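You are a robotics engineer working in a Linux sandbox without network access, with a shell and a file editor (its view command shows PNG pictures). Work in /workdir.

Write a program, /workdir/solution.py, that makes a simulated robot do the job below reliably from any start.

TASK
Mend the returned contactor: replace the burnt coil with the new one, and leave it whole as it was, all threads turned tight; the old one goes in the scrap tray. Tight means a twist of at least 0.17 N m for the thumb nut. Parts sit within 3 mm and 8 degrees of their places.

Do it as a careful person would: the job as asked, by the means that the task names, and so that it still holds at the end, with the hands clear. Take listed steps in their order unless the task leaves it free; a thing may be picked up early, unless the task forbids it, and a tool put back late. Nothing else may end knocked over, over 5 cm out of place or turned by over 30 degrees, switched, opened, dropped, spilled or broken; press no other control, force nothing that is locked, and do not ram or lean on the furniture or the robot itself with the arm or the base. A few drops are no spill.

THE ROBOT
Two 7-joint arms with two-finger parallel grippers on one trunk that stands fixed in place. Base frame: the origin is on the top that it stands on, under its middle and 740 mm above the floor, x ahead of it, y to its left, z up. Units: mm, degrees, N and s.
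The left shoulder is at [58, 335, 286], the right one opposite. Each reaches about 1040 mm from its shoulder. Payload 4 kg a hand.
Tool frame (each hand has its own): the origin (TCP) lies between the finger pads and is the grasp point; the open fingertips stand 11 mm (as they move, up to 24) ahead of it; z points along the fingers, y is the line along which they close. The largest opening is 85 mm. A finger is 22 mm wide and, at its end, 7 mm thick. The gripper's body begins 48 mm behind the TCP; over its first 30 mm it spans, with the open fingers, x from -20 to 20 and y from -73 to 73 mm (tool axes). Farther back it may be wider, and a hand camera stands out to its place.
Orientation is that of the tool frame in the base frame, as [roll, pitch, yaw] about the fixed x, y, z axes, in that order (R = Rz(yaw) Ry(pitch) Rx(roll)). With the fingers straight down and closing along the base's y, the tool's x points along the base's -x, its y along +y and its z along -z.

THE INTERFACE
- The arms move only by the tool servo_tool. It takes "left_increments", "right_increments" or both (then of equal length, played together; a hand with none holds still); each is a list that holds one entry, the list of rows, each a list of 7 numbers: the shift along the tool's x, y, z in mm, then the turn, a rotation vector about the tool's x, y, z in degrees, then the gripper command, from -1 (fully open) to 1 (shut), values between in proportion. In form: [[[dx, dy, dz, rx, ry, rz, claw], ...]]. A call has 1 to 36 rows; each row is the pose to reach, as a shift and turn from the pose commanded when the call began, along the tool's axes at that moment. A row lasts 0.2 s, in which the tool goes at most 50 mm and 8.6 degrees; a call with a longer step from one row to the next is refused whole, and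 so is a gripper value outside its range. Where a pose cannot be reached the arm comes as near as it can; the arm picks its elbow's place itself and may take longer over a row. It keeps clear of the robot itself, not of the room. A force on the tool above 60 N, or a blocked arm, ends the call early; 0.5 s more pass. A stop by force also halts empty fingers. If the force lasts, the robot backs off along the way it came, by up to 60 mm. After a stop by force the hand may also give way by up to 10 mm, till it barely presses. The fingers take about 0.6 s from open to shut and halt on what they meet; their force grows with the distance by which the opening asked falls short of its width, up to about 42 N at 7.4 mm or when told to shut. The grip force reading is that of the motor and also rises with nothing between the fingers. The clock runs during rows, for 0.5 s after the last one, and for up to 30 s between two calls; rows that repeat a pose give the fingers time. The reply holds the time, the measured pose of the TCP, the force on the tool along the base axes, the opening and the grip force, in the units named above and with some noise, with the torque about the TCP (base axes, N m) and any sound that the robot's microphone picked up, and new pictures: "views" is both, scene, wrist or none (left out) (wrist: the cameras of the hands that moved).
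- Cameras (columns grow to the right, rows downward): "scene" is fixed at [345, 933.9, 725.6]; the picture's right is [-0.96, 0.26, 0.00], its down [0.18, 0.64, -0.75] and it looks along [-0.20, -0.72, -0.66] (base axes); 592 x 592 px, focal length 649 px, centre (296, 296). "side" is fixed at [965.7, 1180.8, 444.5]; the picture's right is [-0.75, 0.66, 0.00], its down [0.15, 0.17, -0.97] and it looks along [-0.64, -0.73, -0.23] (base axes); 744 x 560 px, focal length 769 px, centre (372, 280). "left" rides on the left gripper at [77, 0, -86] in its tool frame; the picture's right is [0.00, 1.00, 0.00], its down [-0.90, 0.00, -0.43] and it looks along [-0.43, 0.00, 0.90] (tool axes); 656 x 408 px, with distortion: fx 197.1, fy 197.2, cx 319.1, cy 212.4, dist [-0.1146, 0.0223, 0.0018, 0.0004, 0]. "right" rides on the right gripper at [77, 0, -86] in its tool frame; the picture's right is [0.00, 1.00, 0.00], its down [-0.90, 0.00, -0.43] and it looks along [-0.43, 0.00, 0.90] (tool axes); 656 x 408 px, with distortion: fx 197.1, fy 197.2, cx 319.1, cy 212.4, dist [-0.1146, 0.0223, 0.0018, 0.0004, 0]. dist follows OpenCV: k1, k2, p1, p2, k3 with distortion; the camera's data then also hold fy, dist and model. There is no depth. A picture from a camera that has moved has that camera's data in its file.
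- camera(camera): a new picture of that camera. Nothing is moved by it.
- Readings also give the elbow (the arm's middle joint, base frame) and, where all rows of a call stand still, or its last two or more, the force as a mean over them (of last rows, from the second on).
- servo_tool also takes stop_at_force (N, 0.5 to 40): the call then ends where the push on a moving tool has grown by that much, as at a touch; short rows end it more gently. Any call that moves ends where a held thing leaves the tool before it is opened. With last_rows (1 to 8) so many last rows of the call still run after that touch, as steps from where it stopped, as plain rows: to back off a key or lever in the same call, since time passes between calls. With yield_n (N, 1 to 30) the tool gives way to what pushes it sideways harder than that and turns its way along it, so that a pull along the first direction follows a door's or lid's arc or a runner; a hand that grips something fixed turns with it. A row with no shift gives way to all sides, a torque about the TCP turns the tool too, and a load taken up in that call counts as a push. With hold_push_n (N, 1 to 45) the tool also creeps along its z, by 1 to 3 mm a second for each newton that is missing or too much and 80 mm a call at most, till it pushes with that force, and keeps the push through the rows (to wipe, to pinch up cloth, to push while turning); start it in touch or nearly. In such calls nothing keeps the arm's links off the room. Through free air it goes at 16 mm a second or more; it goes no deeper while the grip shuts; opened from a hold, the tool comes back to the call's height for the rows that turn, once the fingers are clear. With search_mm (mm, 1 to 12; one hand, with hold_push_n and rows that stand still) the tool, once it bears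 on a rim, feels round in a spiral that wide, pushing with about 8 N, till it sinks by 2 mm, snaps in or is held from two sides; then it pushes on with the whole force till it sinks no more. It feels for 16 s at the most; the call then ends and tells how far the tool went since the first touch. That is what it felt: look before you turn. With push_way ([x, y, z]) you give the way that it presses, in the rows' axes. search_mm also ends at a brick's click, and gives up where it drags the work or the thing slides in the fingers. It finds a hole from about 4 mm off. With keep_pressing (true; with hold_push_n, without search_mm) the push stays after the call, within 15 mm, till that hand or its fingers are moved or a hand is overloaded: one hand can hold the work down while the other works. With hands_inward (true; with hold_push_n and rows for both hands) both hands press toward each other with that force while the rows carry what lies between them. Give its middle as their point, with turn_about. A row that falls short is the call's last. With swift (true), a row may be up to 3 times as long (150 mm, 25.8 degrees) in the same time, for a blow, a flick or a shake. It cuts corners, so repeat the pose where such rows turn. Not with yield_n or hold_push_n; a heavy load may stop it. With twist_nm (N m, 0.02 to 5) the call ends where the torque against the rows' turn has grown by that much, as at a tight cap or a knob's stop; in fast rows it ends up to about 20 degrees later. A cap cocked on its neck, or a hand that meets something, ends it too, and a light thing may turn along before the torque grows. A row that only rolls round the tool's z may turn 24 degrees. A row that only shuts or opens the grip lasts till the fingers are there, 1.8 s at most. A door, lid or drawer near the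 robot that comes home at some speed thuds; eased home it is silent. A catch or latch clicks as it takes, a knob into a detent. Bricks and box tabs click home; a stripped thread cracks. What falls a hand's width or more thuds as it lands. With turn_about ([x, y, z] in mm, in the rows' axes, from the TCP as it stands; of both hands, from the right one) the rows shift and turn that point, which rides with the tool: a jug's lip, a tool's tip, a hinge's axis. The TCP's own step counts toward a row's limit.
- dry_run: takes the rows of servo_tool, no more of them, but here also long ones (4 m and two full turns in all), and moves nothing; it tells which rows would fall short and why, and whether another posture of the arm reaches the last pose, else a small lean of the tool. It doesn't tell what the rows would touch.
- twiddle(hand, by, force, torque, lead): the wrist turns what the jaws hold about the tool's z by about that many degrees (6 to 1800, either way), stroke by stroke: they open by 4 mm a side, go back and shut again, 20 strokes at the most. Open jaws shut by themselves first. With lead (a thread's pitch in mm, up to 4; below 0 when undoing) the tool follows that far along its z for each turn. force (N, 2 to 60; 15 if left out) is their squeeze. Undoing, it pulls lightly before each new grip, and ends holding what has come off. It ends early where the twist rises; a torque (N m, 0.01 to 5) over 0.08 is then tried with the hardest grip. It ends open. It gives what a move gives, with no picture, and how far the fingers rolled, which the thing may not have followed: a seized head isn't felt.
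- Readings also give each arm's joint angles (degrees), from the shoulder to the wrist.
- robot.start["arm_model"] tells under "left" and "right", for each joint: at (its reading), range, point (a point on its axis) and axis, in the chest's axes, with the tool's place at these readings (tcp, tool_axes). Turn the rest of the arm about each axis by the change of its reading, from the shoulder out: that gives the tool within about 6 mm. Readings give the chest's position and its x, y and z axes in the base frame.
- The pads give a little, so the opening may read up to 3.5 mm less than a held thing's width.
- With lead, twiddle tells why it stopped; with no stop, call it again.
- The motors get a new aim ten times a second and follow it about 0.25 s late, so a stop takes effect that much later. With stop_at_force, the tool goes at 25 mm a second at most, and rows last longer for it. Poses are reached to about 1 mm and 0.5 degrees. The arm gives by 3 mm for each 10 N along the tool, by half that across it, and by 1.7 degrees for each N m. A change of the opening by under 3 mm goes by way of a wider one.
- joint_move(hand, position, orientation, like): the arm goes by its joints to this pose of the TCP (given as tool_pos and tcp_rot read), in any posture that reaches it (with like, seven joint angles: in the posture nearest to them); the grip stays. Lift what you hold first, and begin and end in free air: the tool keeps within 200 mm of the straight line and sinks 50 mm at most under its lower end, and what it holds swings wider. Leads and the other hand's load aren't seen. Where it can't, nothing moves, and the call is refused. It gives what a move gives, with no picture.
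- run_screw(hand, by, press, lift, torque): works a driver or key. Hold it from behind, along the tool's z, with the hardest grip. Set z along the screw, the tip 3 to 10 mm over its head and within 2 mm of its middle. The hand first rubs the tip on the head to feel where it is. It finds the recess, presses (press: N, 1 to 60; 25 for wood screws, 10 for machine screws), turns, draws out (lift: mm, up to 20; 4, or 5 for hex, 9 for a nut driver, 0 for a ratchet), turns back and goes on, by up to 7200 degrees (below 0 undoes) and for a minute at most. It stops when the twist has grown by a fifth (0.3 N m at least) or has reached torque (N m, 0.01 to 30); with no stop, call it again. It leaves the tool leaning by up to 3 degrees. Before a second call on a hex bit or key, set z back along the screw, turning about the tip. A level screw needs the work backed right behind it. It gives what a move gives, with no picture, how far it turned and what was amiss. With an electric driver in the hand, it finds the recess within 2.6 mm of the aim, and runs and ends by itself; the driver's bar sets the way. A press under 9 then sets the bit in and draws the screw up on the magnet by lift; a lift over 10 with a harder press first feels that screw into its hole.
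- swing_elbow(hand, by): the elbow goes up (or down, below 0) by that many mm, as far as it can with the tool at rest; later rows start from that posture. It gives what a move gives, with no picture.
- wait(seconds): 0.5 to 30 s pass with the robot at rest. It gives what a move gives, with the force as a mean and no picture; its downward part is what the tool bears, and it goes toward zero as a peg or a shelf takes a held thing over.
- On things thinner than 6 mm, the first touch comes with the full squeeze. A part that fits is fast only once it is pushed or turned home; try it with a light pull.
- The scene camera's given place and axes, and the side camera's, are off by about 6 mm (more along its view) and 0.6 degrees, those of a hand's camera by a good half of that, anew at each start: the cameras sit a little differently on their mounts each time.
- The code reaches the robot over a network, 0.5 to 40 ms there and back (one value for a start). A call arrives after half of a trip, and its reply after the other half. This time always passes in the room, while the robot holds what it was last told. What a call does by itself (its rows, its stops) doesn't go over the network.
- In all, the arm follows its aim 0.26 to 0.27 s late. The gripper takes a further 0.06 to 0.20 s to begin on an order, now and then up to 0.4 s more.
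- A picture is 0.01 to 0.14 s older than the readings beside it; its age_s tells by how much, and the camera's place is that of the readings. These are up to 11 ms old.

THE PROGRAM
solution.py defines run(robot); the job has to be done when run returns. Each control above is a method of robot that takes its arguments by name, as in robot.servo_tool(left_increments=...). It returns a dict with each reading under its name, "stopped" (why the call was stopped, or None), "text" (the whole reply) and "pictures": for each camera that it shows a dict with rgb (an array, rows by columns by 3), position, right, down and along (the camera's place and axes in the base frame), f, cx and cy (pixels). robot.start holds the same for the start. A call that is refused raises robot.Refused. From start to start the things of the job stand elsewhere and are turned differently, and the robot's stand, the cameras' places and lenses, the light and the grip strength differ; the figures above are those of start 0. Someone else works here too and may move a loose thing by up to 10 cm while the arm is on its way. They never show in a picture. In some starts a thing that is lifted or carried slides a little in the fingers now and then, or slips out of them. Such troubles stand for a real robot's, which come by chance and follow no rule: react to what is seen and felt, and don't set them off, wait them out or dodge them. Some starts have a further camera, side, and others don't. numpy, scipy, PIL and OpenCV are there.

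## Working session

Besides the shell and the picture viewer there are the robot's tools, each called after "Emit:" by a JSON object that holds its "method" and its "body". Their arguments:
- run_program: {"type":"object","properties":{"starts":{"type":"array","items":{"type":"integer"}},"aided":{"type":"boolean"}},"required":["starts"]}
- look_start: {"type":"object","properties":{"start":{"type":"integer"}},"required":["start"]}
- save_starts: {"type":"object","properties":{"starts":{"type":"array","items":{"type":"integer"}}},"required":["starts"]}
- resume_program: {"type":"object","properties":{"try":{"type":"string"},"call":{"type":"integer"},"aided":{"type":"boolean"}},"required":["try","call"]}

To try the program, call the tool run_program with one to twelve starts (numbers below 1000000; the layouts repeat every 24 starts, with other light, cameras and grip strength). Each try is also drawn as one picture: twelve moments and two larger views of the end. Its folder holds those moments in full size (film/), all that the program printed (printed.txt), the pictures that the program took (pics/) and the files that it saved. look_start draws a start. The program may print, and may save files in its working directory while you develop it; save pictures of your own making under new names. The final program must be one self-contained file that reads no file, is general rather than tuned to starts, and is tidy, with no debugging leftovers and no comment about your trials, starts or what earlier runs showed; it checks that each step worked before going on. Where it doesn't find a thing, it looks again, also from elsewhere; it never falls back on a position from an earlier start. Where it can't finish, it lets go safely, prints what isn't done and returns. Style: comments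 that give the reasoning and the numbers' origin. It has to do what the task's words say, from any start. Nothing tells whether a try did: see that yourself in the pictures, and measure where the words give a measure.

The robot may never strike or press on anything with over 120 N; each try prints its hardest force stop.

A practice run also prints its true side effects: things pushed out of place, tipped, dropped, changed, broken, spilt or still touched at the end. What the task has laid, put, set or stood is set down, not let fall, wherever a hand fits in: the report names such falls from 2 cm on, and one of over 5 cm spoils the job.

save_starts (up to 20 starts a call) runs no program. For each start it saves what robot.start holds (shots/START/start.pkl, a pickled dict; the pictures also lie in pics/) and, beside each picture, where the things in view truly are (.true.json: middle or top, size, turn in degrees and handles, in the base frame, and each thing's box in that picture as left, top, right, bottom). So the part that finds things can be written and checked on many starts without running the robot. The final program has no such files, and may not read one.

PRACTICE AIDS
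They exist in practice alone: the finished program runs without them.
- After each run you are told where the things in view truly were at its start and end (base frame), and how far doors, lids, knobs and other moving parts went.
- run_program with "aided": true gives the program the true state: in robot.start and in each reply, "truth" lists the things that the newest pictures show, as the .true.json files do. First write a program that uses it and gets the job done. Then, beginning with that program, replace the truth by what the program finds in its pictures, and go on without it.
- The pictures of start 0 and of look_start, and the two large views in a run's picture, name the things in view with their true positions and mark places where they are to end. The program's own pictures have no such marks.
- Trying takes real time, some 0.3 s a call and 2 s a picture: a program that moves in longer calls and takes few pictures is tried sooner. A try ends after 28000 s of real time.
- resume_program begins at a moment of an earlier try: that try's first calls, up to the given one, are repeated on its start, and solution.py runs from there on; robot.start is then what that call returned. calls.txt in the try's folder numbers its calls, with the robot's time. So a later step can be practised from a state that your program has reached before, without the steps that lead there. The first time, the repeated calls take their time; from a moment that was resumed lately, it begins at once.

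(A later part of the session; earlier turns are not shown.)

```bash
cd /workdir; cat src/e_cell.py
```

```text
# ---------------------------------------------------------------------------
# The work cell: where everything is, and how it is found.
# ---------------------------------------------------------------------------

SEEN = 0.5    # the least quality (see Cell.quality) at which a thing counts as recognised


def resting_attitudes(shape):
    """One rotation for each face of the hull that the shape can lie on, upright first."""
    hull, attitudes = ConvexHull(shape.hull), [np.eye(3)]
    for corners, plane in zip(shape.hull[hull.simplices], hull.equations):
        sides = np.roll(corners, 1, axis=0) - corners
        inside = np.cross(unit(sides), shape.centre - corners) @ plane[:3]
        if min(-inside.min(), inside.max()) < 1 and all(angle_between(-R[2], plane[:3]) > 12 for R in attitudes):
            attitudes.append(swing(plane[:3], -Z))
    return attitudes


class Item(Thing):
    """A thing that can be searched for. symmetry is the turn about z that leaves it looking the same."""

    def __init__(self, name, shape, telltales, symmetry=360):
        super().__init__(name, shape)
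        self.telltales, self.symmetry, self.sure = telltales, symmetry, False
        self.faces = self.attitudes = [np.eye(3)]

    def settled(self, R):
        """The rotation in which it comes to rest when let go in R."""
        face = max(self.faces, key=lambda face: face[2] @ R[2])
        return swing(R @ face[2], Z) @ R

    def headings(self, attitudes, step=15):
        """The attitudes turned every way about the vertical, without those that look alike."""
        return [rot(yaw * Z) @ R for R in attitudes
                for yaw in range(0, self.symmetry if abs(R[2, 2]) > 0.99 else 360, step)]


class Part(Item):
    """A part of the contactor.

    seat: its place in the housing. entry: how far above the seat it meets the first tight spot.
    grip: the TCP in its frame when it is held for fitting, across y.
    pinches: (axis, point) for the lines across which the fingers can hold it."""

    def __init__(self, name, shape, telltales, symmetry, seat, entry, grip, pinches):
        super().__init__(name, shape, telltales, symmetry)
        self.seat, self.entry, self.grip, self.pinches = frame(seat), entry, grip, pinches
        self.fitted = self.seat    # its pose in the housing, or None while it is out
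        self.faces = resting_attitudes(shape)
        self.attitudes = self.distinct(self.faces)

    def alike(self, R, other):
        """Whether two attitudes differ only by a turn that the part's symmetry hides."""
        return any(angle_between(rot(turn * Z) @ R[2], other[2]) < 16 for turn in range(0, 360, self.symmetry))

    def distinct(self, attitudes):
        kept = []
        for R in attitudes:
            if not any(self.alike(R, other) for other in kept):
                kept.append(R)
        return kept


def make_coil(name, shape, telltales):
    return Part(name, shape, telltales, 360, (0, 0, 25), 20, (0, -1.5, 33),
                [(Y, (0, -1.5, 21)), (X, (0, 0, 15.5)), (Z, (0, 0, 15.5))])


def make_nut(side):
    return Part('thumb nut', NUT, {'brass': 1}, 30, (34 * side, 0, 102), 12, (0, 0, 27.5), [(Y, (0, 0, 11.5)), (Z, (0, 0, 8.5))])


class Cell:
    def __init__(self, robot):
        self.robot, self.reply = robot, dict(robot.start)
        self.arms = [Arm(self, 'left'), Arm(self, 'right')]
        self.worker = None    # the arm that works on the contactor
        self.jig, self.housing = Thing('jig', JIG), Thing('housing', HOUSING)
        self.tray = Item('scrap tray', TRAY, {'red': 1}, 180)
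        self.board = Item('board', BOARD, {'blue': 1}, 180)
        self.leaflet = Thing('leaflet', LEAFLET)
        self.burnt_coil = make_coil('burnt coil', BURNT_COIL, {'brown': 1})
        self.new_coil = make_coil('new coil', NEW_COIL, {'copper': 1, 'yellow': 0.3})
        self.new_coil.fitted = None
        self.armature = Part('armature', ARMATURE, {'red': 1, 'steel': 0.3}, 180, (0, 0, 49), 14, (0, 0, 40),
                             [(Y, (0, 0, 29.5)), (X, (0, 0, 16)), (Z, (0, 0, 21.1))])
        self.head = Part('head', HEAD, {'red': 2, 'brass': 2, 'black': 0.3}, 180, (0, 0, 56), 20, (0, 0, 36),
                         [(Y, (0, 0, 23)), (Z, (0, 0, 23))])
        self.nuts = [make_nut(1), make_nut(-1)]
        self.parts = [*self.nuts, self.head, self.armature, self.burnt_coil, self.new_coil]
        self.overview = []    # the pictures of the first look round

    def call(self, control, **arguments):
        reply = getattr(self.robot, control)(**arguments)
        self.reply.update(reply)
        return reply

    def things_but(self, *skipped):
        """The things whose place is known, without those in a hand."""
        skipped += tuple(arm.held for arm in self.arms)
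        return [thing for thing in (self.jig, self.housing, self.tray, self.board, self.leaflet, *self.parts)
                if thing.pose is not None and thing not in skipped]

    def fixtures(self):
        return [*STAND, *(arm.column for arm in self.arms)]

    def contactor(self):
        return [self.jig, self.housing, *(part for part in self.parts if part.fitted is not None)]

    def assembly(self, *base):
        """The housing with the parts now in it, as one rigid thing."""
        shape = Shape(HOUSING.solids, *base, *(part.shape.at(part.fitted[:3, 3]) for part in self.contactor()[2:]))
        item = Item('contactor', shape, {'yellow': 1, 'brass': 1})
        item.pose = self.housing.pose
        return item

    def place_housing(self, pose):
        self.housing.pose = pose
        for part in self.contactor()[2:]:
            part.pose = pose @ part.fitted

    def room_view(self, picture):
        robot = [thing for arm in self.arms for thing in (*arm.links(), arm.fingers())]
        return View(picture, Camera(), robot + self.fixtures())

    # -- keeping the arms apart -----------------------------------------------

    def make_way(self, arm, goal):
        """Sends the other arm off if it stands where this one is going."""
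        other = arm.other
        tools = np.array(arm.leg(arm.polar(arm.aim), arm.polar(goal), 60, 45))
        tools = np.vstack([tools, shifted(tools, 100 * Z)])
        hand, links = arm.spheres(tools, 85), arm.link_spheres(tools)
        if min(gaps(*spheres, [*other.links(), other.fingers()]).min() for spheres in (hand, links)) > 30:
            return
        busy = np.vstack([hand[0][:, hand[1] > 24].reshape(-1, 3), links[0].reshape(-1, 3)])
        now = other.polar(other.aim)
        polars = [np.array([turn, distance, 380, 0, 0, 0]) for turn in range(-160, 161, 20) for distance in (270, 380)]
        rests = np.array([other.from_polar(polar) for polar in polars])
        points = np.hstack([other.spheres(rests, 85)[0][:, -10:], other.link_spheres(rests)[0][:, :10]])
        room = np.array([norm(p[:, None] - busy).min() - 100 for p in points])
        cost = -np.minimum(room, 90) + 0.2 * np.abs(np.array(polars)[:, 0] - now[0])
        # What stands behind the leaflet is unknown, so the arm does not go there.
        behind = apply(inv(self.jig.pose), rests[:, :3, 3])[:, 1] > 330
        cost[behind | (other.clearance(rests, 85, self.things_but()) < 25)] = np.inf
        for best in np.argsort(cost)[:5]:
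            if np.isfinite(cost[best]) and other.try_travel(rests[best], right_of_way=False):
                return

    # -- looking ----------------------------------------------------------------

    def viewpoints(self, arm, point, height, count):
        """Tool poses from which the arm's camera sees the point from differing sides, and their cost."""
        outward = unit((point - arm.shoulder) * (1, 1, 0))
        options = list(itertools.product(range(0, 360, 30), (0, -70, 70, -140, 140, -250), (0, 45, 100)))
        tools = np.array([frame(point + shift * outward + (height + rise) * Z, down(heading))
                          for heading, shift, rise in options])
        eyes = tools[:, :3, 3] + tools[:, :3, :3] @ arm.lens
        sight = np.einsum('nij,ni->nj', tools[:, :3, :3], unit(point - eyes))
        # The camera looks 25 degrees inward; from 35 on, the fingers come into its picture.
        inward, aside = np.degrees(np.arctan2(-sight[:, 0], sight[:, 2])), np.abs(sight[:, 1])
        good = (inward > -8) & (inward < 33) & (aside < 0.65) & (arm.posture(tools)[3] > 0)
        good[good] = arm.clearance(tools[good], 85, self.things_but()) > 16
        lines = point + np.linspace(0.05, 1, 12)[:, None] * (eyes - point)[:, None]
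        good &= gaps(lines, 0, self.fixtures()) > 8
        cost = norm(eyes - point) / 6 + angle_between(tools[:, :3, 0], arm.aim[:3, 0]) / 30
        chosen = []
        while good.any() and len(chosen) < count:
            apart = np.min([angle_between(eyes - point, eyes[i] - point) for i in chosen] or [0], axis=0)
            chosen.append(np.argmin(np.where(good, cost - np.minimum(apart, 40), np.inf)))
            good &= norm(eyes - eyes[chosen[-1]]) > 50
        return tools[chosen], cost[chosen].sum() + 100 * (count - len(chosen))

    def look_at(self, point, height, count, arms=None):
        """Pictures of a point from several sides, by the arm that sees it best."""
        arms = arms or [arm for arm in self.arms if arm.held] or self.arms
        offers = [(*self.viewpoints(arm, point, height, count), arm) for arm in arms]
        tools, _, arm = min(offers, key=lambda offer: offer[1] + 20 * (offer[2] is not self.worker))
        if not arm.held and arm.opening < 85:
            arm.set_fingers(85)
        tools = sorted(tools, key=lambda tool: arm.polar(tool)[5], reverse=bool(arm.polar(arm.aim)[5] > 0))
        views = []
        for tool in tools:
            if arm.try_travel(tool):
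                views.append(arm.look())
        return views

    def quality(self, thing, views, others=None):
        edges, colours = agreement(thing, views, self.things_but(thing) if others is None else others)
        return edges + 0.5 * colours

    def supports(self, item, centre, radius):
        """The heights of the surfaces near a point."""
        heights = [0]
        for thing, height in ((self.tray, 4), (self.board, 8), (self.jig, 10)):
            if thing is not item and thing.pose is not None:
                if thing.shape.distance(apply(inv(thing.pose), centre * (1, 1, 0))) < radius:
                    heights.append(height)
        return heights

    def recognise(self, item, views, centre, radius, others):
        """The best pose of the item near centre, and its quality."""
        trial, shape = Thing(item.name, item.shape), item.shape
        loose = isinstance(item, Part)
        supports = self.supports(item, centre, radius) if loose else [0]

        def refined(pose, spread=FREE if loose else LEVEL):
            trial.pose = pose
            fit(trial, views, others, spread)
            return self.quality(trial, views, others), trial.pose

        def best_of(attitudes, heights, count):
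            poses, _ = propose(shape, attitudes, views, others, centre, radius, heights, count)
            return max(map(refined, poses), key=lambda result: result[0])

        results = [best_of(item.headings(item.attitudes), supports, 6 if loose else 2)]
        if loose and results[0][0] < SEEN + 0.2:
            # It may lean on something, or lie askew in the housing.
            tilts = item.distinct([swing(unit(d), Z) for d in itertools.product((-1, -0.4, 0, 0.4, 1), repeat=3)
                                   if max(map(abs, d)) == 1])
            inside = HOUSING.distance(apply(inv(self.housing.pose), centre * (1, 1, 0) + 15 * Z)) < 25
            results.append(best_of(item.headings(tilts, 24), range(0, 110 if inside else 25, 5), 8))
        score, pose = max(results, key=lambda result: result[0])
        if item is self.new_coil:
            # Only the colours of its terminals and label tell it from the same coil turned over.
            turns = [refined(pose @ turned(np.eye(4), 180 * axis, 15.5 * Z))[1] for axis in (0 * X, X, Y, Z)]
            pose = max(turns, key=lambda turn: np.dot(agreement(Thing('', shape, turn), views, others), (0.3, 1)))

        # A part that seems to lie nearly flat on a known surface most likely does so exactly.
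        R = item.settled(pose[:3, :3])
        flat = turned(pose, rotvec(R @ pose[:3, :3].T), apply(pose, shape.centre))
        above = min(apply(flat, shape.hull)[:, 2].min() - np.array(supports), key=abs)
        if loose and angle_between(R[2], pose[2, :3]) < 9 and abs(above) < 4:
            flat_score, flat = refined(shifted(flat, -above * Z), LEVEL)
            if flat_score > score - 0.06:
                pose = flat
        return pose, score

    def examine(self, item, point, others):
        """Has a close look at a place, and takes the item's pose from it if it is there."""
        top = max(item.shape.radius, 40)
        views = self.look_at(point, top + 35, 3 if isinstance(item, Part) else 2)
        if not views:
            return False
        pose, score = self.recognise(item, views, point, 35, others)
        if score > SEEN:
            item.pose, item.sure = pose, True
        return score > SEEN

    def candidates(self, item, views, others, centre, radius):
        """Poses in which wide pictures seem to show the item, the likeliest first, with scores."""
        shape, found = item.shape, []
        height = 90 if item.name == 'contactor' and self.head.fitted is not None else 15
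        for seed in seeds(item.telltales, min(shape.radius, 45 if height > 15 else 90), height, views, others, centre, radius)[:6]:
            poses, score = propose(shape, item.headings(item.attitudes, 20), views, others, seed,
                                   max(25, 0.6 * shape.radius), [0], 1)
            found.append((score, poses[0]))
        return sorted(found, key=lambda candidate: -candidate[0])

    def search(self, item, others=None):
        """Finds an item: where it was last seen, then in widening circles round that place."""
        others = self.things_but(item) if others is None else others
        origin = (self.housing if item.pose is None else item).centre * (1, 1, 0)
        rings = [(0, 0)] + [(d, turn) for d in (240, 450) for turn in (0, 180, 270, 60, 120, 225, 315)]
        for distance, turn in rings:
            place = origin + self.jig.pose[:3, :3] @ rot(turn * Z) @ (distance * X)
            if apply(inv(self.jig.pose), place)[1] > 300:
                continue
            views = self.look_at(place, 220, 2)
            if distance == 0:
                views.append(self.room_view(self.robot.camera(camera='scene')['pictures']['scene']))
            if not views:
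                continue
            found = self.candidates(item, views, others, place, 400)
            points = [apply(pose, item.shape.centre) for score, pose in found[:3] if score > 0.25 * max(found[0][0], 1)]
            if isinstance(item, Part) and distance == 0 and norm(origin - self.housing.centre * (1, 1, 0)) < 200:
                points.insert(min(1, len(points)), self.housing.centre + 10 * Z)    # it may have fallen back in
            if any(self.examine(item, point, others) for point in points):
                return
        raise Stuck(f'the {item.name} is nowhere to be seen')

    def locate(self, part):
        """Makes sure of a part's pose, and of whether it sits in the housing."""
        part.fitted = None
        self.search(part)
        local = inv(self.housing.pose) @ part.pose
        off = local[:3, 3] - part.seat[:3, 3]
        if norm(off[:2]) < 3 and -3 < off[2] < 9 and tilt_of(local) < 6:
            part.fitted = local

    def confirm(self, item, views):
        """Corrects the pose of a thing that should be about where it was. Returns how far it was off."""
        before, others = item.pose, self.things_but(item)
        fit(item, views, others, LEVEL)
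        moved = norm(apply(before, item.shape.centre) - item.centre)
        if self.quality(item, views, others) < SEEN or moved > 8:
            item.pose, item.sure = before, False
            raise Mishap(f'the {item.name} is not where it was')
        return moved

    def track_contactor(self, views):
        """The jig is loose on the bench and the housing has play in it, so both are measured anew."""
        others = self.things_but(*self.contactor())
        whole = self.assembly(JIG.solids)
        fit(whole, views, others, LEVEL, (8, 5, 3))
        if self.quality(whole, views, others) < 0.8 * SEEN:
            whole.pose = self.housing.pose
            self.search(whole, others)
            self.jig.pose = whole.pose
            self.place_housing(whole.pose)
            raise Mishap('the contactor has been moved')
        self.jig.pose = whole.pose
        self.place_housing(whole.pose)
        top = self.assembly()
        fit(top, views, [self.jig, *others], (1, 1, 0.01, 0.01, 0.01, 1), (3, 2, 2))
        self.place_housing(top.pose)
        fit(self.jig, views, self.things_but(self.jig), LEVEL, (2, 2))

    # -- the first look round -----------------------------------------------------

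    def survey(self):
        """Finds the contactor and what stands round it, and calibrates the hand cameras."""
        views = self.overview
        views += [self.room_view(picture) for name, picture in self.robot.start['pictures'].items()
                  if name in ('scene', 'side')]
        whole = self.assembly(JIG.solids)
        # 370 mm is above everything on the bench. The second round looks from other bearings.
        for turn in (0, -40, 40):
            for arm in self.arms:
                start = arm.polar(arm.aim)
                for roll in np.array([110, 0, -110]) * np.copysign(1, start[5]):
                    tool = arm.from_polar([start[0] + turn * (1 + (turn > 0)), 370, 370, 0, 0, roll])
                    if arm.try_travel(tool, right_of_way=False):
                        views.append(arm.look())
                        # The pads are in every picture, and tell where the camera sits on the hand.
                        bare = copy.copy(views[-1])
                        bare.near = []
                        fit(Thing('pads', PADS, arm.pose), [bare], [], FIXED, (10, 6, 3, 2), calibrate=0.05)
            found = self.candidates(whole, views, [], np.array([250.0, 100, 0]), 700)
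            if found and found[0][0] > 2:
                break
        else:
            raise Stuck('the contactor is nowhere to be seen')
        whole.pose = found[0][1]
        fit(whole, views, [], LEVEL)
        self.jig.pose = whole.pose
        self.place_housing(whole.pose)

        above = np.array([self.housing.pose @ frame((x, 0, z), down(0)) for x in (-34, 34) for z in (58, 200)])
        self.worker = max(self.arms, key=lambda arm: -np.abs(norm(above[:, :2, 3] - arm.shoulder[:2]) - 480).max())
        self.find_surroundings()
        views += self.look_at(self.housing.centre, 270, 3, [self.worker])
        self.find_surroundings()

        close = self.look_at(self.housing.centre + 30 * Z, 75, 4, [self.worker])
        whole, others = self.assembly(JIG.solids), self.things_but(*self.contactor())
        fit(whole, close, others, LEVEL, (8, 5, 3))
        self.place_housing(whole.pose)
        self.jig.pose = whole.pose
        for _ in range(2):
            self.track_contactor(close)
            top = self.assembly()
            fit(top, close, [self.jig, *others], LEVEL, (3, 2), calibrate=0.5)
            self.place_housing(top.pose)
            fit(self.jig, close, self.things_but(self.jig), LEVEL, (3, 2), calibrate=0.5)
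        views += close
        for part in self.contactor()[2:]:
            part.sure = True

    def find_surroundings(self):
        """The leaflet, the tray, the board and the new coil, as far as the wide pictures show them."""
        views, middle = self.overview, self.housing.centre
        others, options = self.things_but(self.leaflet), []
        for seed in seeds({'brass': 1}, 60, 58, views, others, middle, 520)[:5]:
            attitudes = [rot(yaw * Z) @ LEAFLET_LEAN for yaw in range(0, 360, 15)]
            # The panel's lower edge is 24 mm up the sheet.
            poses, _ = propose(LEAFLET_PANEL, attitudes, views, others, seed, 70, [24 * LEAFLET_LEAN[2, 1]], 1)
            trial = Thing('leaflet', LEAFLET, poses[0])
            fit(trial, views, others, LEVEL, (6, 4, 2))
            options.append((self.quality(trial, views, others), trial.pose))
        score, pose = max(options, key=lambda option: option[0], default=(0, None))
        self.leaflet.pose = pose if score > 0.6 * SEEN else None
        for item in (self.tray, self.board, self.new_coil):
            others = self.things_but(item)
            found = self.candidates(item, views, others, middle, 620)
            item.pose = found[0][1] if found and found[0][0] > 1 else None
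            if item.pose is not None and item is not self.new_coil:
                turns = []
                for turn in (0, 90):    # the board is nearly square
                    item.pose = turned(found[0][1], turn * Z, apply(found[0][1], item.shape.centre))
                    fit(item, views, others, LEVEL)
                    turns.append((self.quality(item, views, others), item.pose))
                item.pose = max(turns, key=lambda option: option[0])[1]
```

```bash
cd /workdir; sed -n 1,330p src/f_job.py
```

```text
# ---------------------------------------------------------------------------
# Planning one pick and place.
# ---------------------------------------------------------------------------

# grasp: the tool's pose in the part's frame. goal: where the part goes. last: whether that ends its journey.
Grasp = namedtuple('Grasp', 'arm pose width opening cost')
Step = namedtuple('Step', 'grasp goal last')
APPROACH = 60    # the straight run into and out of a grasp
LIFT = 55        # a carried part clears small unknown things
LEANS = (0, -15, 15, -30, 30, -38, 38, -45, 45, -51, 51)


def width_across(shape, axis):
    return np.ptp(shape.hull @ axis)


class Planner:
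    def __init__(self, cell):
        self.cell = cell
        self.bad_spots = []

    def spots(self, part):
        """Free places on the bench near the contactor, the best first."""
        cell = self.cell
        local = np.array(list(itertools.product(range(-280, 281, 20), range(-120, 141, 20), [0])), float)
        places, reach = apply(cell.jig.pose, local) * (1, 1, 0), norm(part.shape.size[:2]) / 2
        # The bench's edge is in front, and a nut can roll.
        cost = norm(local) + np.maximum(0, -local[:, 1]) * (1.5 if part.shape is NUT else 0.3)
        free = gaps(places[:, None] + 5 * Z, reach, cell.things_but(part) + cell.fixtures()) > 22
        for spot in self.bad_spots:
            free &= norm(places[:, :2] - spot[:2]) > reach + 30
        # Unknown things and the bench's edge show as something other than bare bench.
        ring = places[:, None] + np.array([rot(turn * Z) @ X * r for turn in range(0, 360, 30) for r in (reach / 2, reach + 15)])
        bare = np.zeros(ring.shape[:2], bool)
        for view in cell.overview:
            uv, inside = view.project(ring)
            light, red, yellow = np.moveaxis(colour_of(sample(view.tone, uv)), -1, 0)
            bare |= inside & (view.trace([], ring)[1] < 0) & (np.abs(light) < 0.4) & (np.hypot(red, yellow) < 0.05)
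        cost += 400 * (1 - bare.mean(1))
        order = [i for i in np.argsort(cost) if free[i]]
        return places[order], cost[order]

    def bench_goals(self, part, attitudes, count):
        """Poses on the bench in these attitudes, turned every way, and their costs."""
        places, costs = self.spots(part)
        picked = []
        for i, place in enumerate(places):
            if len(picked) < count and all(norm(place - places[k]) > (25 if len(picked) < count / 2 else 60) for k in picked):
                picked.append(i)
        turns = [self.cell.jig.pose[:3, :3] @ rot(yaw * Z) @ R for R in attitudes for yaw in range(0, 360, 30)]
        poses = np.array([self.resting(part, R, np.zeros(3)) for R in turns])
        tipping = np.repeat([angle_between(R[2], part.settled(R)[2]) for R in attitudes], 12)
        return np.vstack([shifted(poses, places[i]) for i in picked]), (costs[picked, None] + tipping).ravel()

    @staticmethod
    def resting(part, R, place):
        """The pose with this rotation in which the part stands on that place."""
        hull = (part.shape.hull - part.shape.centre) @ R.T
        return frame(place - R @ part.shape.centre - hull[:, 2].min() * Z, R)

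    def goals(self, part, where):
        """The poses that would end a part's journey, and their costs."""
        cell = self.cell
        if where == 'seat':
            turns = range(0, 360, part.symmetry)
            poses = np.array([cell.housing.pose @ part.seat @ frame(R=rot(turn * Z)) for turn in turns])
            return poses, np.zeros(len(poses))
        if where == 'aside':
            return self.bench_goals(part, [np.eye(3)], 40)
        # In the tray any side may be up, and a slight tilt lets an arm reach closer to its column.
        options = list(itertools.product((0, -32, 32), (0, -18, 18), range(0, 360, 30), ((0, 0), (12, 0), (-12, 0), (0, 12), (0, -12))))
        attitudes = [np.eye(3)] + [R for R in part.attitudes[1:] if angle_between(R[2], part.pose[2, :3]) < 50]
        poses = [cell.tray.pose @ self.resting(part, rot((*tilt, 0)) @ rot(yaw * Z) @ R, np.array([x, y, 4]))
                 for R in attitudes for x, y, yaw, tilt in options]
        return np.array(poses), np.tile([norm([x, y]) + 4 * norm(tilt) for x, y, _, tilt in options], len(attitudes))

    def obstacles(self, part, in_housing):
        """The fingers are known to fit round a part that is in its place."""
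        return self.cell.things_but(part, *(self.cell.contactor() if in_housing else []))

    @staticmethod
    def pinches(part, up):
        """Lists of (grasp, width, cost) for a part with that side up. Each list is one way of
        holding the hand, with ever less of the part between the pads."""
        shape, pinches = part.shape, part.pinches
        if shape is NUT:    # any diameter will do that is level
            axes = [unit(np.cross(up, Z))] if abs(up[2]) < 0.97 else [rot(turn * Z) @ X for turn in range(0, 180, 30)]
            pinches = [(axis, pinches[0][1]) for axis in axes] + pinches[1:]
        for (axis, point), side, lean in itertools.product(pinches, (1, -1), LEANS):
            if abs(up @ axis) > 0.7:
                continue
            width, y = width_across(shape, axis), side * axis
            z = rot(lean * y) @ unit(np.cross(y, np.cross(y, up)))
            x = np.cross(y, z)
            # The pads are 37 mm long; near the bench only their lower corner can reach the part.
            surface = 100 - shape.cast(point - 100 * z, z[None])[0][0] if shape is HEAD else 0
            tips = [point + min(overlap, 30 - surface) * z + aside * x * np.sign(up @ x)
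                    for overlap, aside in ((11, 0), (6, 0), (3, 4), (2, 7))]
            yield [(frame(tip - fingertip(width) * z, np.column_stack([x, y, z])), width, 30 + 0.3 * abs(lean) + 12 * rank)
                   for rank, tip in enumerate(tips)]

    def grasps(self, part, pose, fitting, arms):
        """The ways to take the part where it lies: with fitting, only those from above it."""
        groups = [] if fitting else list(self.pinches(part, pose[2, :3]))
        if tilt_of(pose) < 25:
            # A slight lean, which still clears the studs, keeps the camera off a column beside the work.
            groups += [[(frame(part.grip, down(heading) @ rot(lean * Y)), width_across(part.shape, Y), 4.0 * lean)]
                       for heading in range(0, 360, min(part.symmetry, 180)) for lean in (0, 7)]
        if not groups:
            return []
        group, grips, widths, costs = map(np.array, zip(*[(k, *option) for k, g in enumerate(groups) for option in g]))
        things = self.obstacles(part, part.fitted is not None and pose is part.pose)
        tools, found = pose @ grips, {}
        for arm, width in itertools.product(arms, set(widths)):
            room = np.min([arm.posture(t)[3] for t in (tools, backed(tools, APPROACH), shifted(tools, 50 * Z))], axis=0)
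            some = np.flatnonzero((room > 0) & (widths == width))
            some = some[arm.clearance(tools[some], width, things) > 0.8]
            for play in (22, 14, 8, 5):
                opening = min(85, width + play)
                gap = np.array([arm.clearance(backed(tools[some], d), opening, things, bench=False)
                                for d in (0, APPROACH / 3, APPROACH)])
                free = (gap.min(0) > 1.5) & (gap[-1] > 6)
                for i, least in zip(some[free], gap.min(0)[free]):
                    cost = (costs[i] + 2 * (22 - play) + 3 * max(0, 12 - least) + 3 * max(0, 12 - room[i])
                            + 40 * (arm is not self.cell.worker))
                    found.setdefault((arm, group[i]), []).append(Grasp(arm, grips[i], width, opening, cost))
                some = some[~free]
        return [min(options, key=lambda grasp: grasp.cost) for options in found.values()]

    def steps(self, part, grasps, goals, costs, in_housing=False):
        """The pairs of grasp and goal that the arm can carry out, the cheapest first."""
        things, options = self.obstacles(part, in_housing), []
        for grasp in grasps:
            arm, up = grasp.arm, goals[:, 2, :3] @ grasp.pose[:3, :3]
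            some = np.flatnonzero((np.abs(up[:, 1]) < 0.3) & (angle_between(up, -Z) < MAX_TILT))
            tools = goals[some] @ grasp.pose
            # Leaning fingers may meet the surface just before the part does; it then drops the rest.
            points, radii = arm.spheres(tools, grasp.width)
            floor = (goals[some, 2, :3] @ part.shape.hull.T).min(1) + goals[some, 2, 3]
            drop = np.maximum(0, floor - (points[..., 2] - radii).min(1))
            tools[:, 2, 3] += drop
            ways = [shifted(tools, 100 * Z)] if in_housing else [shifted(tools, LIFT * Z), backed(tools, APPROACH)]
            room = np.min([arm.posture(t)[3] for t in (tools, *ways)], axis=0)
            roll = np.abs(arm.posture(tools)[2] - arm.posture((part.pose @ grasp.pose)[None])[2])
            total = (costs[some] + grasp.cost + 3 * np.maximum(0, 12 - room) + roll / 8 + 8 * drop
                     + angle_between(up[some], -Z) / 2)
            if in_housing and part.shape is NUT:    # from the side, the stud shows under the nut
                total += 30 * np.abs(tools[:, :3, 0] @ self.cell.housing.pose[:3, 0])
            options += [(total[i], grasp, tools[i]) for i in np.flatnonzero((room > 0) & (drop < 3.5))]
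        options.sort(key=lambda option: option[0])
        for _, grasp, tool in options[:1000]:
            run_out = np.array([backed(tool, d) for d in (4, APPROACH / 3, APPROACH)])
            gap = grasp.arm.clearance(run_out, grasp.opening, things, bench=False)
            if gap[0] > 2.5 and gap[1:].min() > 7:
                yield grasp, tool @ inv(grasp.pose)

    def direct(self, part, pose, where, goals, grasps=None):
        fitting = where == 'seat' or (part.fitted is not None and pose is part.pose)
        if grasps is None:
            grasps = self.grasps(part, pose, fitting, [self.cell.worker] if fitting else self.cell.arms)
        elif fitting:
            grasps = [g for g in grasps if g.arm is self.cell.worker and g.pose[2, 2] < -0.96
                      and (abs(g.pose[1, 1]) > 0.9 or part.shape is NUT)]
        return next(self.steps(part, grasps, *goals, where == 'seat'), None)

    def moves(self, part, pose, grasps, attitude):
        """Moves that leave the part on the bench in that attitude, with its pose once it has settled."""
        faces = [R for R in part.faces if part.alike(R, attitude)]
        # Let go 10 degrees short of a quarter turn, the part tips the rest of the way itself.
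        short = [R @ rot(-10 * unit(np.cross(R[2], pose[2, :3]))) for R in faces
                 if 70 < angle_between(R[2], pose[2, :3]) < 125]
        reached = []
        for grasp, goal in self.steps(part, grasps, *self.bench_goals(part, faces + short, 16)):
            rest = self.resting(part, part.settled(goal[:3, :3]), apply(goal, part.shape.centre) * (1, 1, 0))
            if all(apart(rest, other) > 45 for other in reached):
                reached.append(rest)
                yield Step(grasp, goal, False), rest

    def plan(self, part, where, held=None):
        """The next move: to the goal if one grasp will do, else the first of the fewest that lead there."""
        cell, goals = self.cell, self.goals(part, where)
        step = self.direct(part, part.pose, where, goals, [held] if held else None)
        if step:
            return Step(*step, True)

        def first_of(count, pose, grasps):
            # Only an upright part can be fitted, so that is what the last move but one has to yield.
            attitudes = part.attitudes[1:] if count > 1 else part.attitudes[:1 if where == 'seat' else None]
            for attitude in attitudes:
                for step, rest in itertools.islice(self.moves(part, pose, grasps, attitude), (30, 4, 2)[count - 1]):
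                    if count > 1:
                        if first_of(count - 1, rest, self.grasps(part, rest, False, cell.arms)):
                            return step
                    elif where == 'aside' or self.direct(part, rest, where, goals):
                        return step
            return None

        fitting = part.fitted is not None
        grasps = [held] if held else self.grasps(part, part.pose, fitting, [cell.worker] if fitting else cell.arms)
        for count in (1, 2, 3):
            step = first_of(count, part.pose, grasps)
            if step:
                return step
        raise Mishap(f'the {part.name} lies where the fingers cannot take it')


# ---------------------------------------------------------------------------
# The job.
# ---------------------------------------------------------------------------

THREAD = 6.2     # turns between a tight nut and a free one; the pitch is 1 mm
TIGHT = 0.25     # N m, to be read twice running: three times the reading's noise above the 0.17 asked


class Job:
    def __init__(self, robot):
        self.cell = Cell(robot)
        self.planner = Planner(self.cell)
        self.grasp = None

    def persist(self, action, *arguments, tries=4):
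        """Repeats an action till it ends without a mishap."""
        for arm in self.cell.arms:
            arm.barred.clear()
        for _ in range(tries):
            try:
                return action(*arguments)
            except Mishap as mishap:
                trouble = mishap
                print(f'Trying again: {mishap}.')
                self.withdraw()
        raise Stuck(str(trouble))

    def withdraw(self):
        """Lets things come to rest, and takes empty hands straight back out of wherever they are."""
        self.cell.call('wait', seconds=1.5)
        for arm in self.cell.arms:
            with contextlib.suppress(Mishap):
                arm.aim = arm.pose
                if not arm.held and arm.opening < arm.reading('grip_width') - 1:
                    arm.set_fingers(arm.reading('grip_width') + 12)
                for _ in range(0 if arm.held else 4):
                    tools = np.array([arm.aim, backed(arm.aim, 30)])
                    now, then = arm.clearance(tools, arm.opening, self.cell.things_but())
                    if now > 25 or then < min(now, 8) - 3 or arm.aim[2, 3] > 200:
                        break
                    arm.slide(tools[1], 10)

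    # -- picking and placing ------------------------------------------------------

    def measure(self, part, arm):
        """Checks from the hand that a part is still where it was. Returns how far it was off."""
        view, before = arm.look(), part.centre
        if part.fitted is None:
            return self.cell.confirm(part, [view])
        self.cell.track_contactor([view])
        self.cell.confirm(part, [view])
        return norm(part.centre - before)

    def close_in(self, part, grasp):
        """Brings the open fingers round a part, looking before and after in case it has been moved."""
        arm = grasp.arm
        if abs(arm.opening - grasp.opening) > 1:
            arm.set_fingers(grasp.opening)
        above = max(APPROACH, 145 - part.pose[2, 3] - part.grip[2] if part.fitted is not None else 0)
        self.cell.make_way(arm, part.pose @ grasp.pose)
        arm.travel(backed(part.pose @ grasp.pose, above))
        self.measure(part, arm)
        tool = part.pose @ grasp.pose
        arm.slide(backed(tool, above), 5)
        if arm.slide(tool, 5, force=5) and norm(arm.pose[:3, 3] - tool[:3, 3]) > 3:
            part.sure = False
            raise Mishap(f'the fingers met something beside the {part.name}')
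        if self.measure(part, arm) > 3:
            raise Mishap(f'the {part.name} has shifted')
        if norm((part.pose @ grasp.pose - arm.pose)[:3, 3]) > 1:
            arm.slide(part.pose @ grasp.pose, 1, force=5)

    def take(self, part, grasp):
        """Shuts the fingers on the part, which that centres between them."""
        arm = grasp.arm
        miss = (inv(arm.pose) @ part.pose @ grasp.pose)[:3, 3] * (1, 0, 1)
        # The pads give, so the opening may read up to 3.5 mm under the part's width.
        if not -6 < arm.set_fingers(grasp.width - SQUEEZE) - grasp.width < 2.5:
            arm.set_fingers(grasp.opening)
            part.sure = False
            raise Mishap(f'the fingers did not close on the {part.name}')
        arm.held, arm.hold, self.grasp = part, shifted(inv(grasp.pose), miss), grasp

    def pick(self, part, grasp):
        arm = grasp.arm
        self.close_in(part, grasp)
        self.take(part, grasp)
        self.lift(arm)

    def lift(self, arm):
        """Straight up: out of the housing and over its studs, or off the bench."""
        part, cell = arm.held, self.cell
        low = apply(part.pose, part.shape.hull)[:, 2].min()
        inside = HOUSING.distance(apply(inv(cell.housing.pose), part.centre * (1, 1, 0) + 15 * Z)) < 15
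        goal = shifted(arm.aim, (max(130 - low, 10) if inside else LIFT) * Z)
        part.fitted = None
        if inside:
            arm.slide(shifted(arm.aim, min(part.entry + 3, goal[2, 3] - arm.aim[2, 3]) * Z), 3)
        arm.slide(goal, 10)

    def check_hold(self, arm, view):
        """Measures how the part sits in the fingers, as it may have slid."""
        part = arm.held
        view = copy.copy(view)
        view.near = [thing for thing in view.near if thing.name != 'held']
        others, results = self.cell.things_but(), []
        for slide in (0, 5):
            part.pose = shifted(arm.pose @ arm.hold, -slide * Z)
            fit(part, [view], others, PINCHED)
            results.append((self.cell.quality(part, [view], others), part.pose))
        score, pose = max(results, key=lambda result: result[0])
        if score > 0.8 * SEEN:
            arm.hold = inv(arm.pose) @ pose
        part.pose = arm.pose @ arm.hold

    def release(self, arm):
        part, arm.held = arm.held, None
        arm.set_fingers(self.grasp.opening)
        return part

    def set_down(self, part, step, in_tray):
        cell, arm = self.cell, step.grasp.arm
```

```bash
cd /workdir; sed -n 330,620p src/f_job.py
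```

```text
        cell, arm = self.cell, step.grasp.arm
        goal, tray = step.goal, cell.tray.pose
        cell.make_way(arm, goal @ inv(arm.hold))
        arm.travel(shifted(goal @ inv(arm.hold), LIFT * Z))
        view = arm.look()
        self.check_hold(arm, view)
        if in_tray:
            cell.confirm(cell.tray, [view])
            goal = cell.tray.pose @ inv(tray) @ goal
        tool = goal @ inv(arm.hold)
        arm.slide(shifted(tool, (arm.aim[2, 3] - tool[2, 3]) * Z), 5)
        touched = arm.slide(shifted(tool, 5 * Z), 5, force=4) or arm.slide(shifted(tool, -6 * Z), 1, force=3)
        if not touched or arm.pose[2, 3] - tool[2, 3] > 6:
            arm.slide(shifted(arm.aim, 35 * Z), 10)
            self.planner.bad_spots.append(goal[:3, 3])
            cell.tray.sure &= not in_tray
            raise Mishap(f'the place for the {part.name} is not clear')
        self.release(arm)
        place = part.centre * (1, 1, 0) + 4 * in_tray * Z
        part.pose = self.planner.resting(part, part.settled(part.pose[:3, :3]), place)
        arm.slide(backed(arm.aim, APPROACH), 15)
        with contextlib.suppress(Mishap):
            cell.confirm(part, [arm.look()])

    def insert(self, part, step):
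        """Lowers the held part into its place, feeling round if it catches."""
        cell, arm = self.cell, step.grasp.arm
        turn = frame(R=(inv(cell.housing.pose) @ step.goal)[:3, :3])

        def tool_at(rise):
            return shifted(cell.housing.pose @ part.seat @ turn @ inv(arm.hold), rise * Z)

        # A part is tight on the stud only after turning; till then it rests on the thread's start.
        home, clear = THREAD * (part.shape is NUT), 132 - part.seat[2, 3]
        cell.make_way(arm, tool_at(0))
        # From straight above, the held part hides much of the housing.
        views = [arm.look()] if arm.try_travel(tool_at(clear + 5) @ frame(-50 * X)) else []
        arm.travel(tool_at(clear))
        views.append(arm.look())
        self.check_hold(arm, views[-1])
        cell.track_contactor(views)
        arm.slide(tool_at(clear), 5)
        rise = part.entry + 3
        try:
            if arm.slide(tool_at(rise), 5, force=5):
                raise Mishap(f'the {part.name} met something above its place')
            views.append(arm.look())
            self.check_hold(arm, views[-1])
            cell.track_contactor(views)
            arm.slide(tool_at(rise), 1)
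            for width in (1.5, 1.5, 2.5, 2.5, 0):
                arm.slide(tool_at(home - 3), 1.2, force=3)
                if part.pose[2, 3] - part.seat[2, 3] < home + 2:
                    break
                if not width:
                    raise Mishap(f'the {part.name} does not go in')
                self.feel_in(arm, width)
        except Mishap:
            if arm.held:
                arm.slide(shifted(arm.aim, (clear + part.seat[2, 3] - part.pose[2, 3]) * Z), 5)
            raise
        self.release(arm)
        part.fitted = shifted(part.seat @ turn, home * Z)
        cell.place_housing(cell.housing.pose)
        arm.slide(shifted(arm.aim, (165 - arm.aim[2, 3]) * Z), 12)
        self.check_seat(part, arm)

    @staticmethod
    def feel_in(arm, width):
        """Circles out and back under a push too light to drag the jig, which slides at 8 N."""
        radii = width * np.minimum(np.linspace(0.3, 1.1, 30), np.linspace(5, 0, 30))
        arm.send([[*(rot(50 * k * Z) @ X * r)[:2], 0, 0, 0, 0.5 * r * np.sin(0.6 * k), arm.opening]
                  for k, r in enumerate(radii)], hold_push_n=3)

    def check_seat(self, part, arm, tolerance=3.0):
        cell, view = self.cell, arm.look()
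        cell.track_contactor([view])
        seat, others = part.pose, cell.things_but(part)
        fit(part, [view], others, (2, 2, 2, 3, 3, 3))
        off, score = inv(seat) @ part.pose, cell.quality(part, [view], others)
        part.pose = seat
        if score < SEEN or norm(off[:3, 3]) > tolerance or tilt_of(off) > 6:
            part.sure = False
            raise Mishap(f'the {part.name} does not sit right')

    def move(self, part, where):
        """Takes a part 'aside', into the 'tray' or to its 'seat', by as many steps as that needs."""
        cell = self.cell
        for _ in range(8):
            arm = next((arm for arm in cell.arms if arm.held), None)
            if where == 'tray' and not cell.tray.sure:
                self.find(cell.tray)
            if not arm and not part.sure:
                cell.locate(part)
            if where == 'aside' and not arm and JIG.distance(apply(inv(cell.jig.pose), part.centre)) > 15 \
                    and part.centre[2] < 55:
                return
            held = self.grasp._replace(pose=inv(arm.hold)) if arm else None
            if arm and where == 'seat':    # it would not go in, so it is gripped anew
                self.set_down(part, self.planner.plan(part, 'aside', held), False)
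                continue
            step = self.planner.plan(part, where, held)
            if not arm:
                self.pick(part, step.grasp)
            if step.last and where == 'seat':
                return self.insert(part, step)
            self.set_down(part, step, step.last and where == 'tray')
            if step.last and where == 'tray':
                if not part.sure:
                    cell.locate(part)
                if (np.abs(apply(inv(cell.tray.pose), part.centre)) < (68, 53, 32)).all():
                    return
        raise Mishap(f'the {part.name} could not be brought to its place')

    def find(self, item):
        cell = self.cell
        if item.pose is None or not cell.examine(item, item.centre, cell.things_but(item)):
            cell.search(item)

    # -- the thumb nuts -------------------------------------------------------------

    def nut_grasp(self, nut):
        """The grasp in the middle of the longest stroke that the arm has room for, and that stroke."""
        arm, width = self.cell.worker, width_across(NUT, Y)
        grasps = np.array([frame(nut.grip, down(heading)) for heading in range(0, 360, 6)])
        tools = nut.pose @ grasps
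        _, _, roll, room = arm.posture(tools)
        gap = arm.clearance(tools, width + 10, self.planner.obstacles(nut, True))
        free = (room > 0) & (np.abs(roll) < 155) & (gap > 2)
        run = max((list(run) for ok, run in itertools.groupby(np.argsort(roll), free.__getitem__) if ok),
                  key=len, default=[])
        if len(run) < 6:
            raise Mishap('there is no room to turn a thumb nut')
        while len(run) > 37:    # 216 degrees, there and back, fit into one call
            run.pop(0 if abs(roll[run[0]]) > abs(roll[run[-1]]) else -1)
        return Grasp(arm, grasps[run[len(run) // 2]], width, width + 14, 0), 12.0 * ((len(run) - 1) // 2)

    def start_turning(self, nut, way):
        """Puts the open fingers round the nut, rolled back for a stroke. Returns the grasp and the stroke."""
        grasp, angle = self.nut_grasp(nut)
        self.close_in(nut, grasp)
        back, ahead = (grasp.arm.room_to_roll(side * way * angle / 2) for side in (-1, 1))
        if way * (ahead - back) < 30:
            raise Mishap('there is no room to turn a thumb nut')
        grasp.arm.roll(back)
        return grasp._replace(pose=grasp.pose @ frame(R=rot(back * Z))), abs(ahead - back)

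    def stroke(self, nut, arm, angle, stride=24, **options):
        """Grips the nut, turns it by the angle (clockwise above zero), lets go and turns back."""
        shut, wide = width_across(NUT, Y) - 6, width_across(NUT, Y) + 10
        turns = np.linspace(0, angle, int(np.ceil(abs(angle) / stride)) + 1)
        raised = nut.fitted[2, 3] - nut.seat[2, 3]
        sink = raised - np.clip(raised - turns / 360, 0, THREAD)
        rows = [[0, 0, z, 0, 0, turn, shut] for z, turn in zip(sink, turns)]
        rows.append(rows[-1])
        back = np.linspace(angle, 0, int(np.ceil(abs(angle) / 24)) + 1)
        rows += [[0, 0, sink[-1], 0, 0, turn, wide] for turn in back]
        stopped = arm.send(rows, **options)
        if not stopped:
            nut.fitted = shifted(nut.fitted, -sink[-1] * Z)
            nut.pose = self.cell.housing.pose @ nut.fitted
        return stopped

    def unscrew(self, nut):
        cell = self.cell
        if not nut.sure:
            cell.locate(nut)
        if nut.fitted is None:
            return
        grasp, angle = self.start_turning(nut, -1)
        arm = grasp.arm
        left = 360 * (THREAD - (nut.fitted[2, 3] - nut.seat[2, 3]) + 0.5)
        for _ in range(8):
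            while left > 1:
                if self.stroke(nut, arm, -min(angle, left)):
                    raise Mishap('the hand was stopped while undoing a thumb nut')
                left -= min(angle, left)
            # A light pull tells whether it is off its thread; a harder one would lift the housing.
            tool = arm.aim
            self.take(nut, grasp)
            if not arm.slide(shifted(tool, 5 * Z), 0.5, force=3):
                return self.lift(arm)
            arm.slide(tool, 1)
            self.release(arm)
            left = 360
        raise Stuck('a thumb nut does not come off')

    def tighten(self, nut):
        cell = self.cell
        if not nut.sure:
            cell.locate(nut)
        if nut.fitted is None:
            self.move(nut, 'seat')
        grasp, angle = self.start_turning(nut, 1)
        arm = grasp.arm
        rest, turned_by = arm.reading('ft_torque')[2], 0
        while turned_by < 360 * (THREAD + 4):
            # The stop acts 0.25 s late, so the last turn is taken slowly.
            fast = nut.fitted[2, 3] - nut.seat[2, 3] > 0.6 + angle / 360
            stroke = angle - 30 if not fast else angle
            stroke = min(stroke, 168) if not fast else stroke
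            start = arm.aim
            turned_by += stroke
            if not self.stroke(nut, arm, stroke, 24 if fast else 7, twist_nm=0.2 if fast else 0.12):
                continue
            if self.draw_up(arm, start, angle, rest):
                break
            arm.set_fingers(grasp.opening)
            self.roll_to(arm, start)
        else:
            raise Mishap('a thumb nut does not get tight')
        arm.set_fingers(grasp.opening)
        arm.slide(shifted(arm.aim, 40 * Z), 12)
        nut.fitted = frame(nut.seat[:3, 3], nut.fitted[:3, :3])
        self.check_seat(nut, arm, 1.5)

    def draw_up(self, arm, start, angle, rest):
        """Turns on in small steps with the hardest grip. Says whether the twist reached TIGHT."""
        arm.set_fingers(0)
        left = angle - (rotvec(start[:3, :3].T @ arm.aim[:3, :3])[2] + 30) % 360 + 30
        twists = [0]
        for _ in range(int(min(left, 45) / 3)):
            arm.send([[0, 0, 0, 0, 0, 3, 0]])
            twists.append(arm.reading('ft_torque')[2] - rest)
            if min(twists[-2:]) > TIGHT:
                return True
        return False

    @staticmethod
    def roll_to(arm, tool):
        """Turns back to the start of a stroke, the way it came."""
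        turn = (rotvec(tool[:3, :3].T @ arm.aim[:3, :3])[2] + 30) % 360 - 30
        arm.send([[0, 0, 0, 0, 0, -t, arm.opening] for t in np.linspace(0, turn, 12)])
        arm.slide(tool, 1)

    # -- all of it --------------------------------------------------------------------

    def tasks(self):
        cell = self.cell
        tasks = [('find the contactor', cell.survey), ('find the new coil', self.find, cell.new_coil)]
        for nut in cell.nuts:
            tasks += [('undo a thumb nut', self.unscrew, nut), ('lay the nut aside', self.move, nut, 'aside')]
        tasks += [('lift off the head', self.move, cell.head, 'aside'),
                  ('lift out the armature', self.move, cell.armature, 'aside'),
                  ('put the burnt coil in the scrap tray', self.move, cell.burnt_coil, 'tray')]
        tasks += [(f'fit the {part.name}', self.move, part, 'seat') for part in (cell.new_coil, cell.armature, cell.head)]
        return tasks + [('put on and tighten a thumb nut', self.tighten, nut) for nut in cell.nuts]

    def let_go(self):
        """Sets down whatever is still held, and raises the hands."""
        cell = self.cell
        for arm in cell.arms:
            with contextlib.suppress(Mishap, Stuck):
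                if arm.held:
                    self.set_down(arm.held, self.planner.plan(arm.held, 'aside', self.grasp._replace(pose=inv(arm.hold))), False)
            with contextlib.suppress(Mishap):
                if arm.held:
                    arm.slide(shifted(arm.aim, -arm.aim[2, 3] * Z), 3, force=3)
                    self.release(arm)
        self.withdraw()
        for arm in cell.arms:
            with contextlib.suppress(Mishap):
                if arm.aim[2, 3] < 220:
                    arm.travel(shifted(arm.aim, (240 - arm.aim[2, 3]) * Z))


def run(robot):
    job = Job(robot)
    tasks = job.tasks()
    try:
        while tasks:
            job.persist(*tasks[0][1:], tries=8)
            tasks.pop(0)
        print('The contactor is mended.')
    except (Stuck, robot.Refused) as reason:
        print(f'Stopped: {reason}. Not done: ' + '; '.join(task[0] for task in tasks) + '.')
    job.let_go()
```

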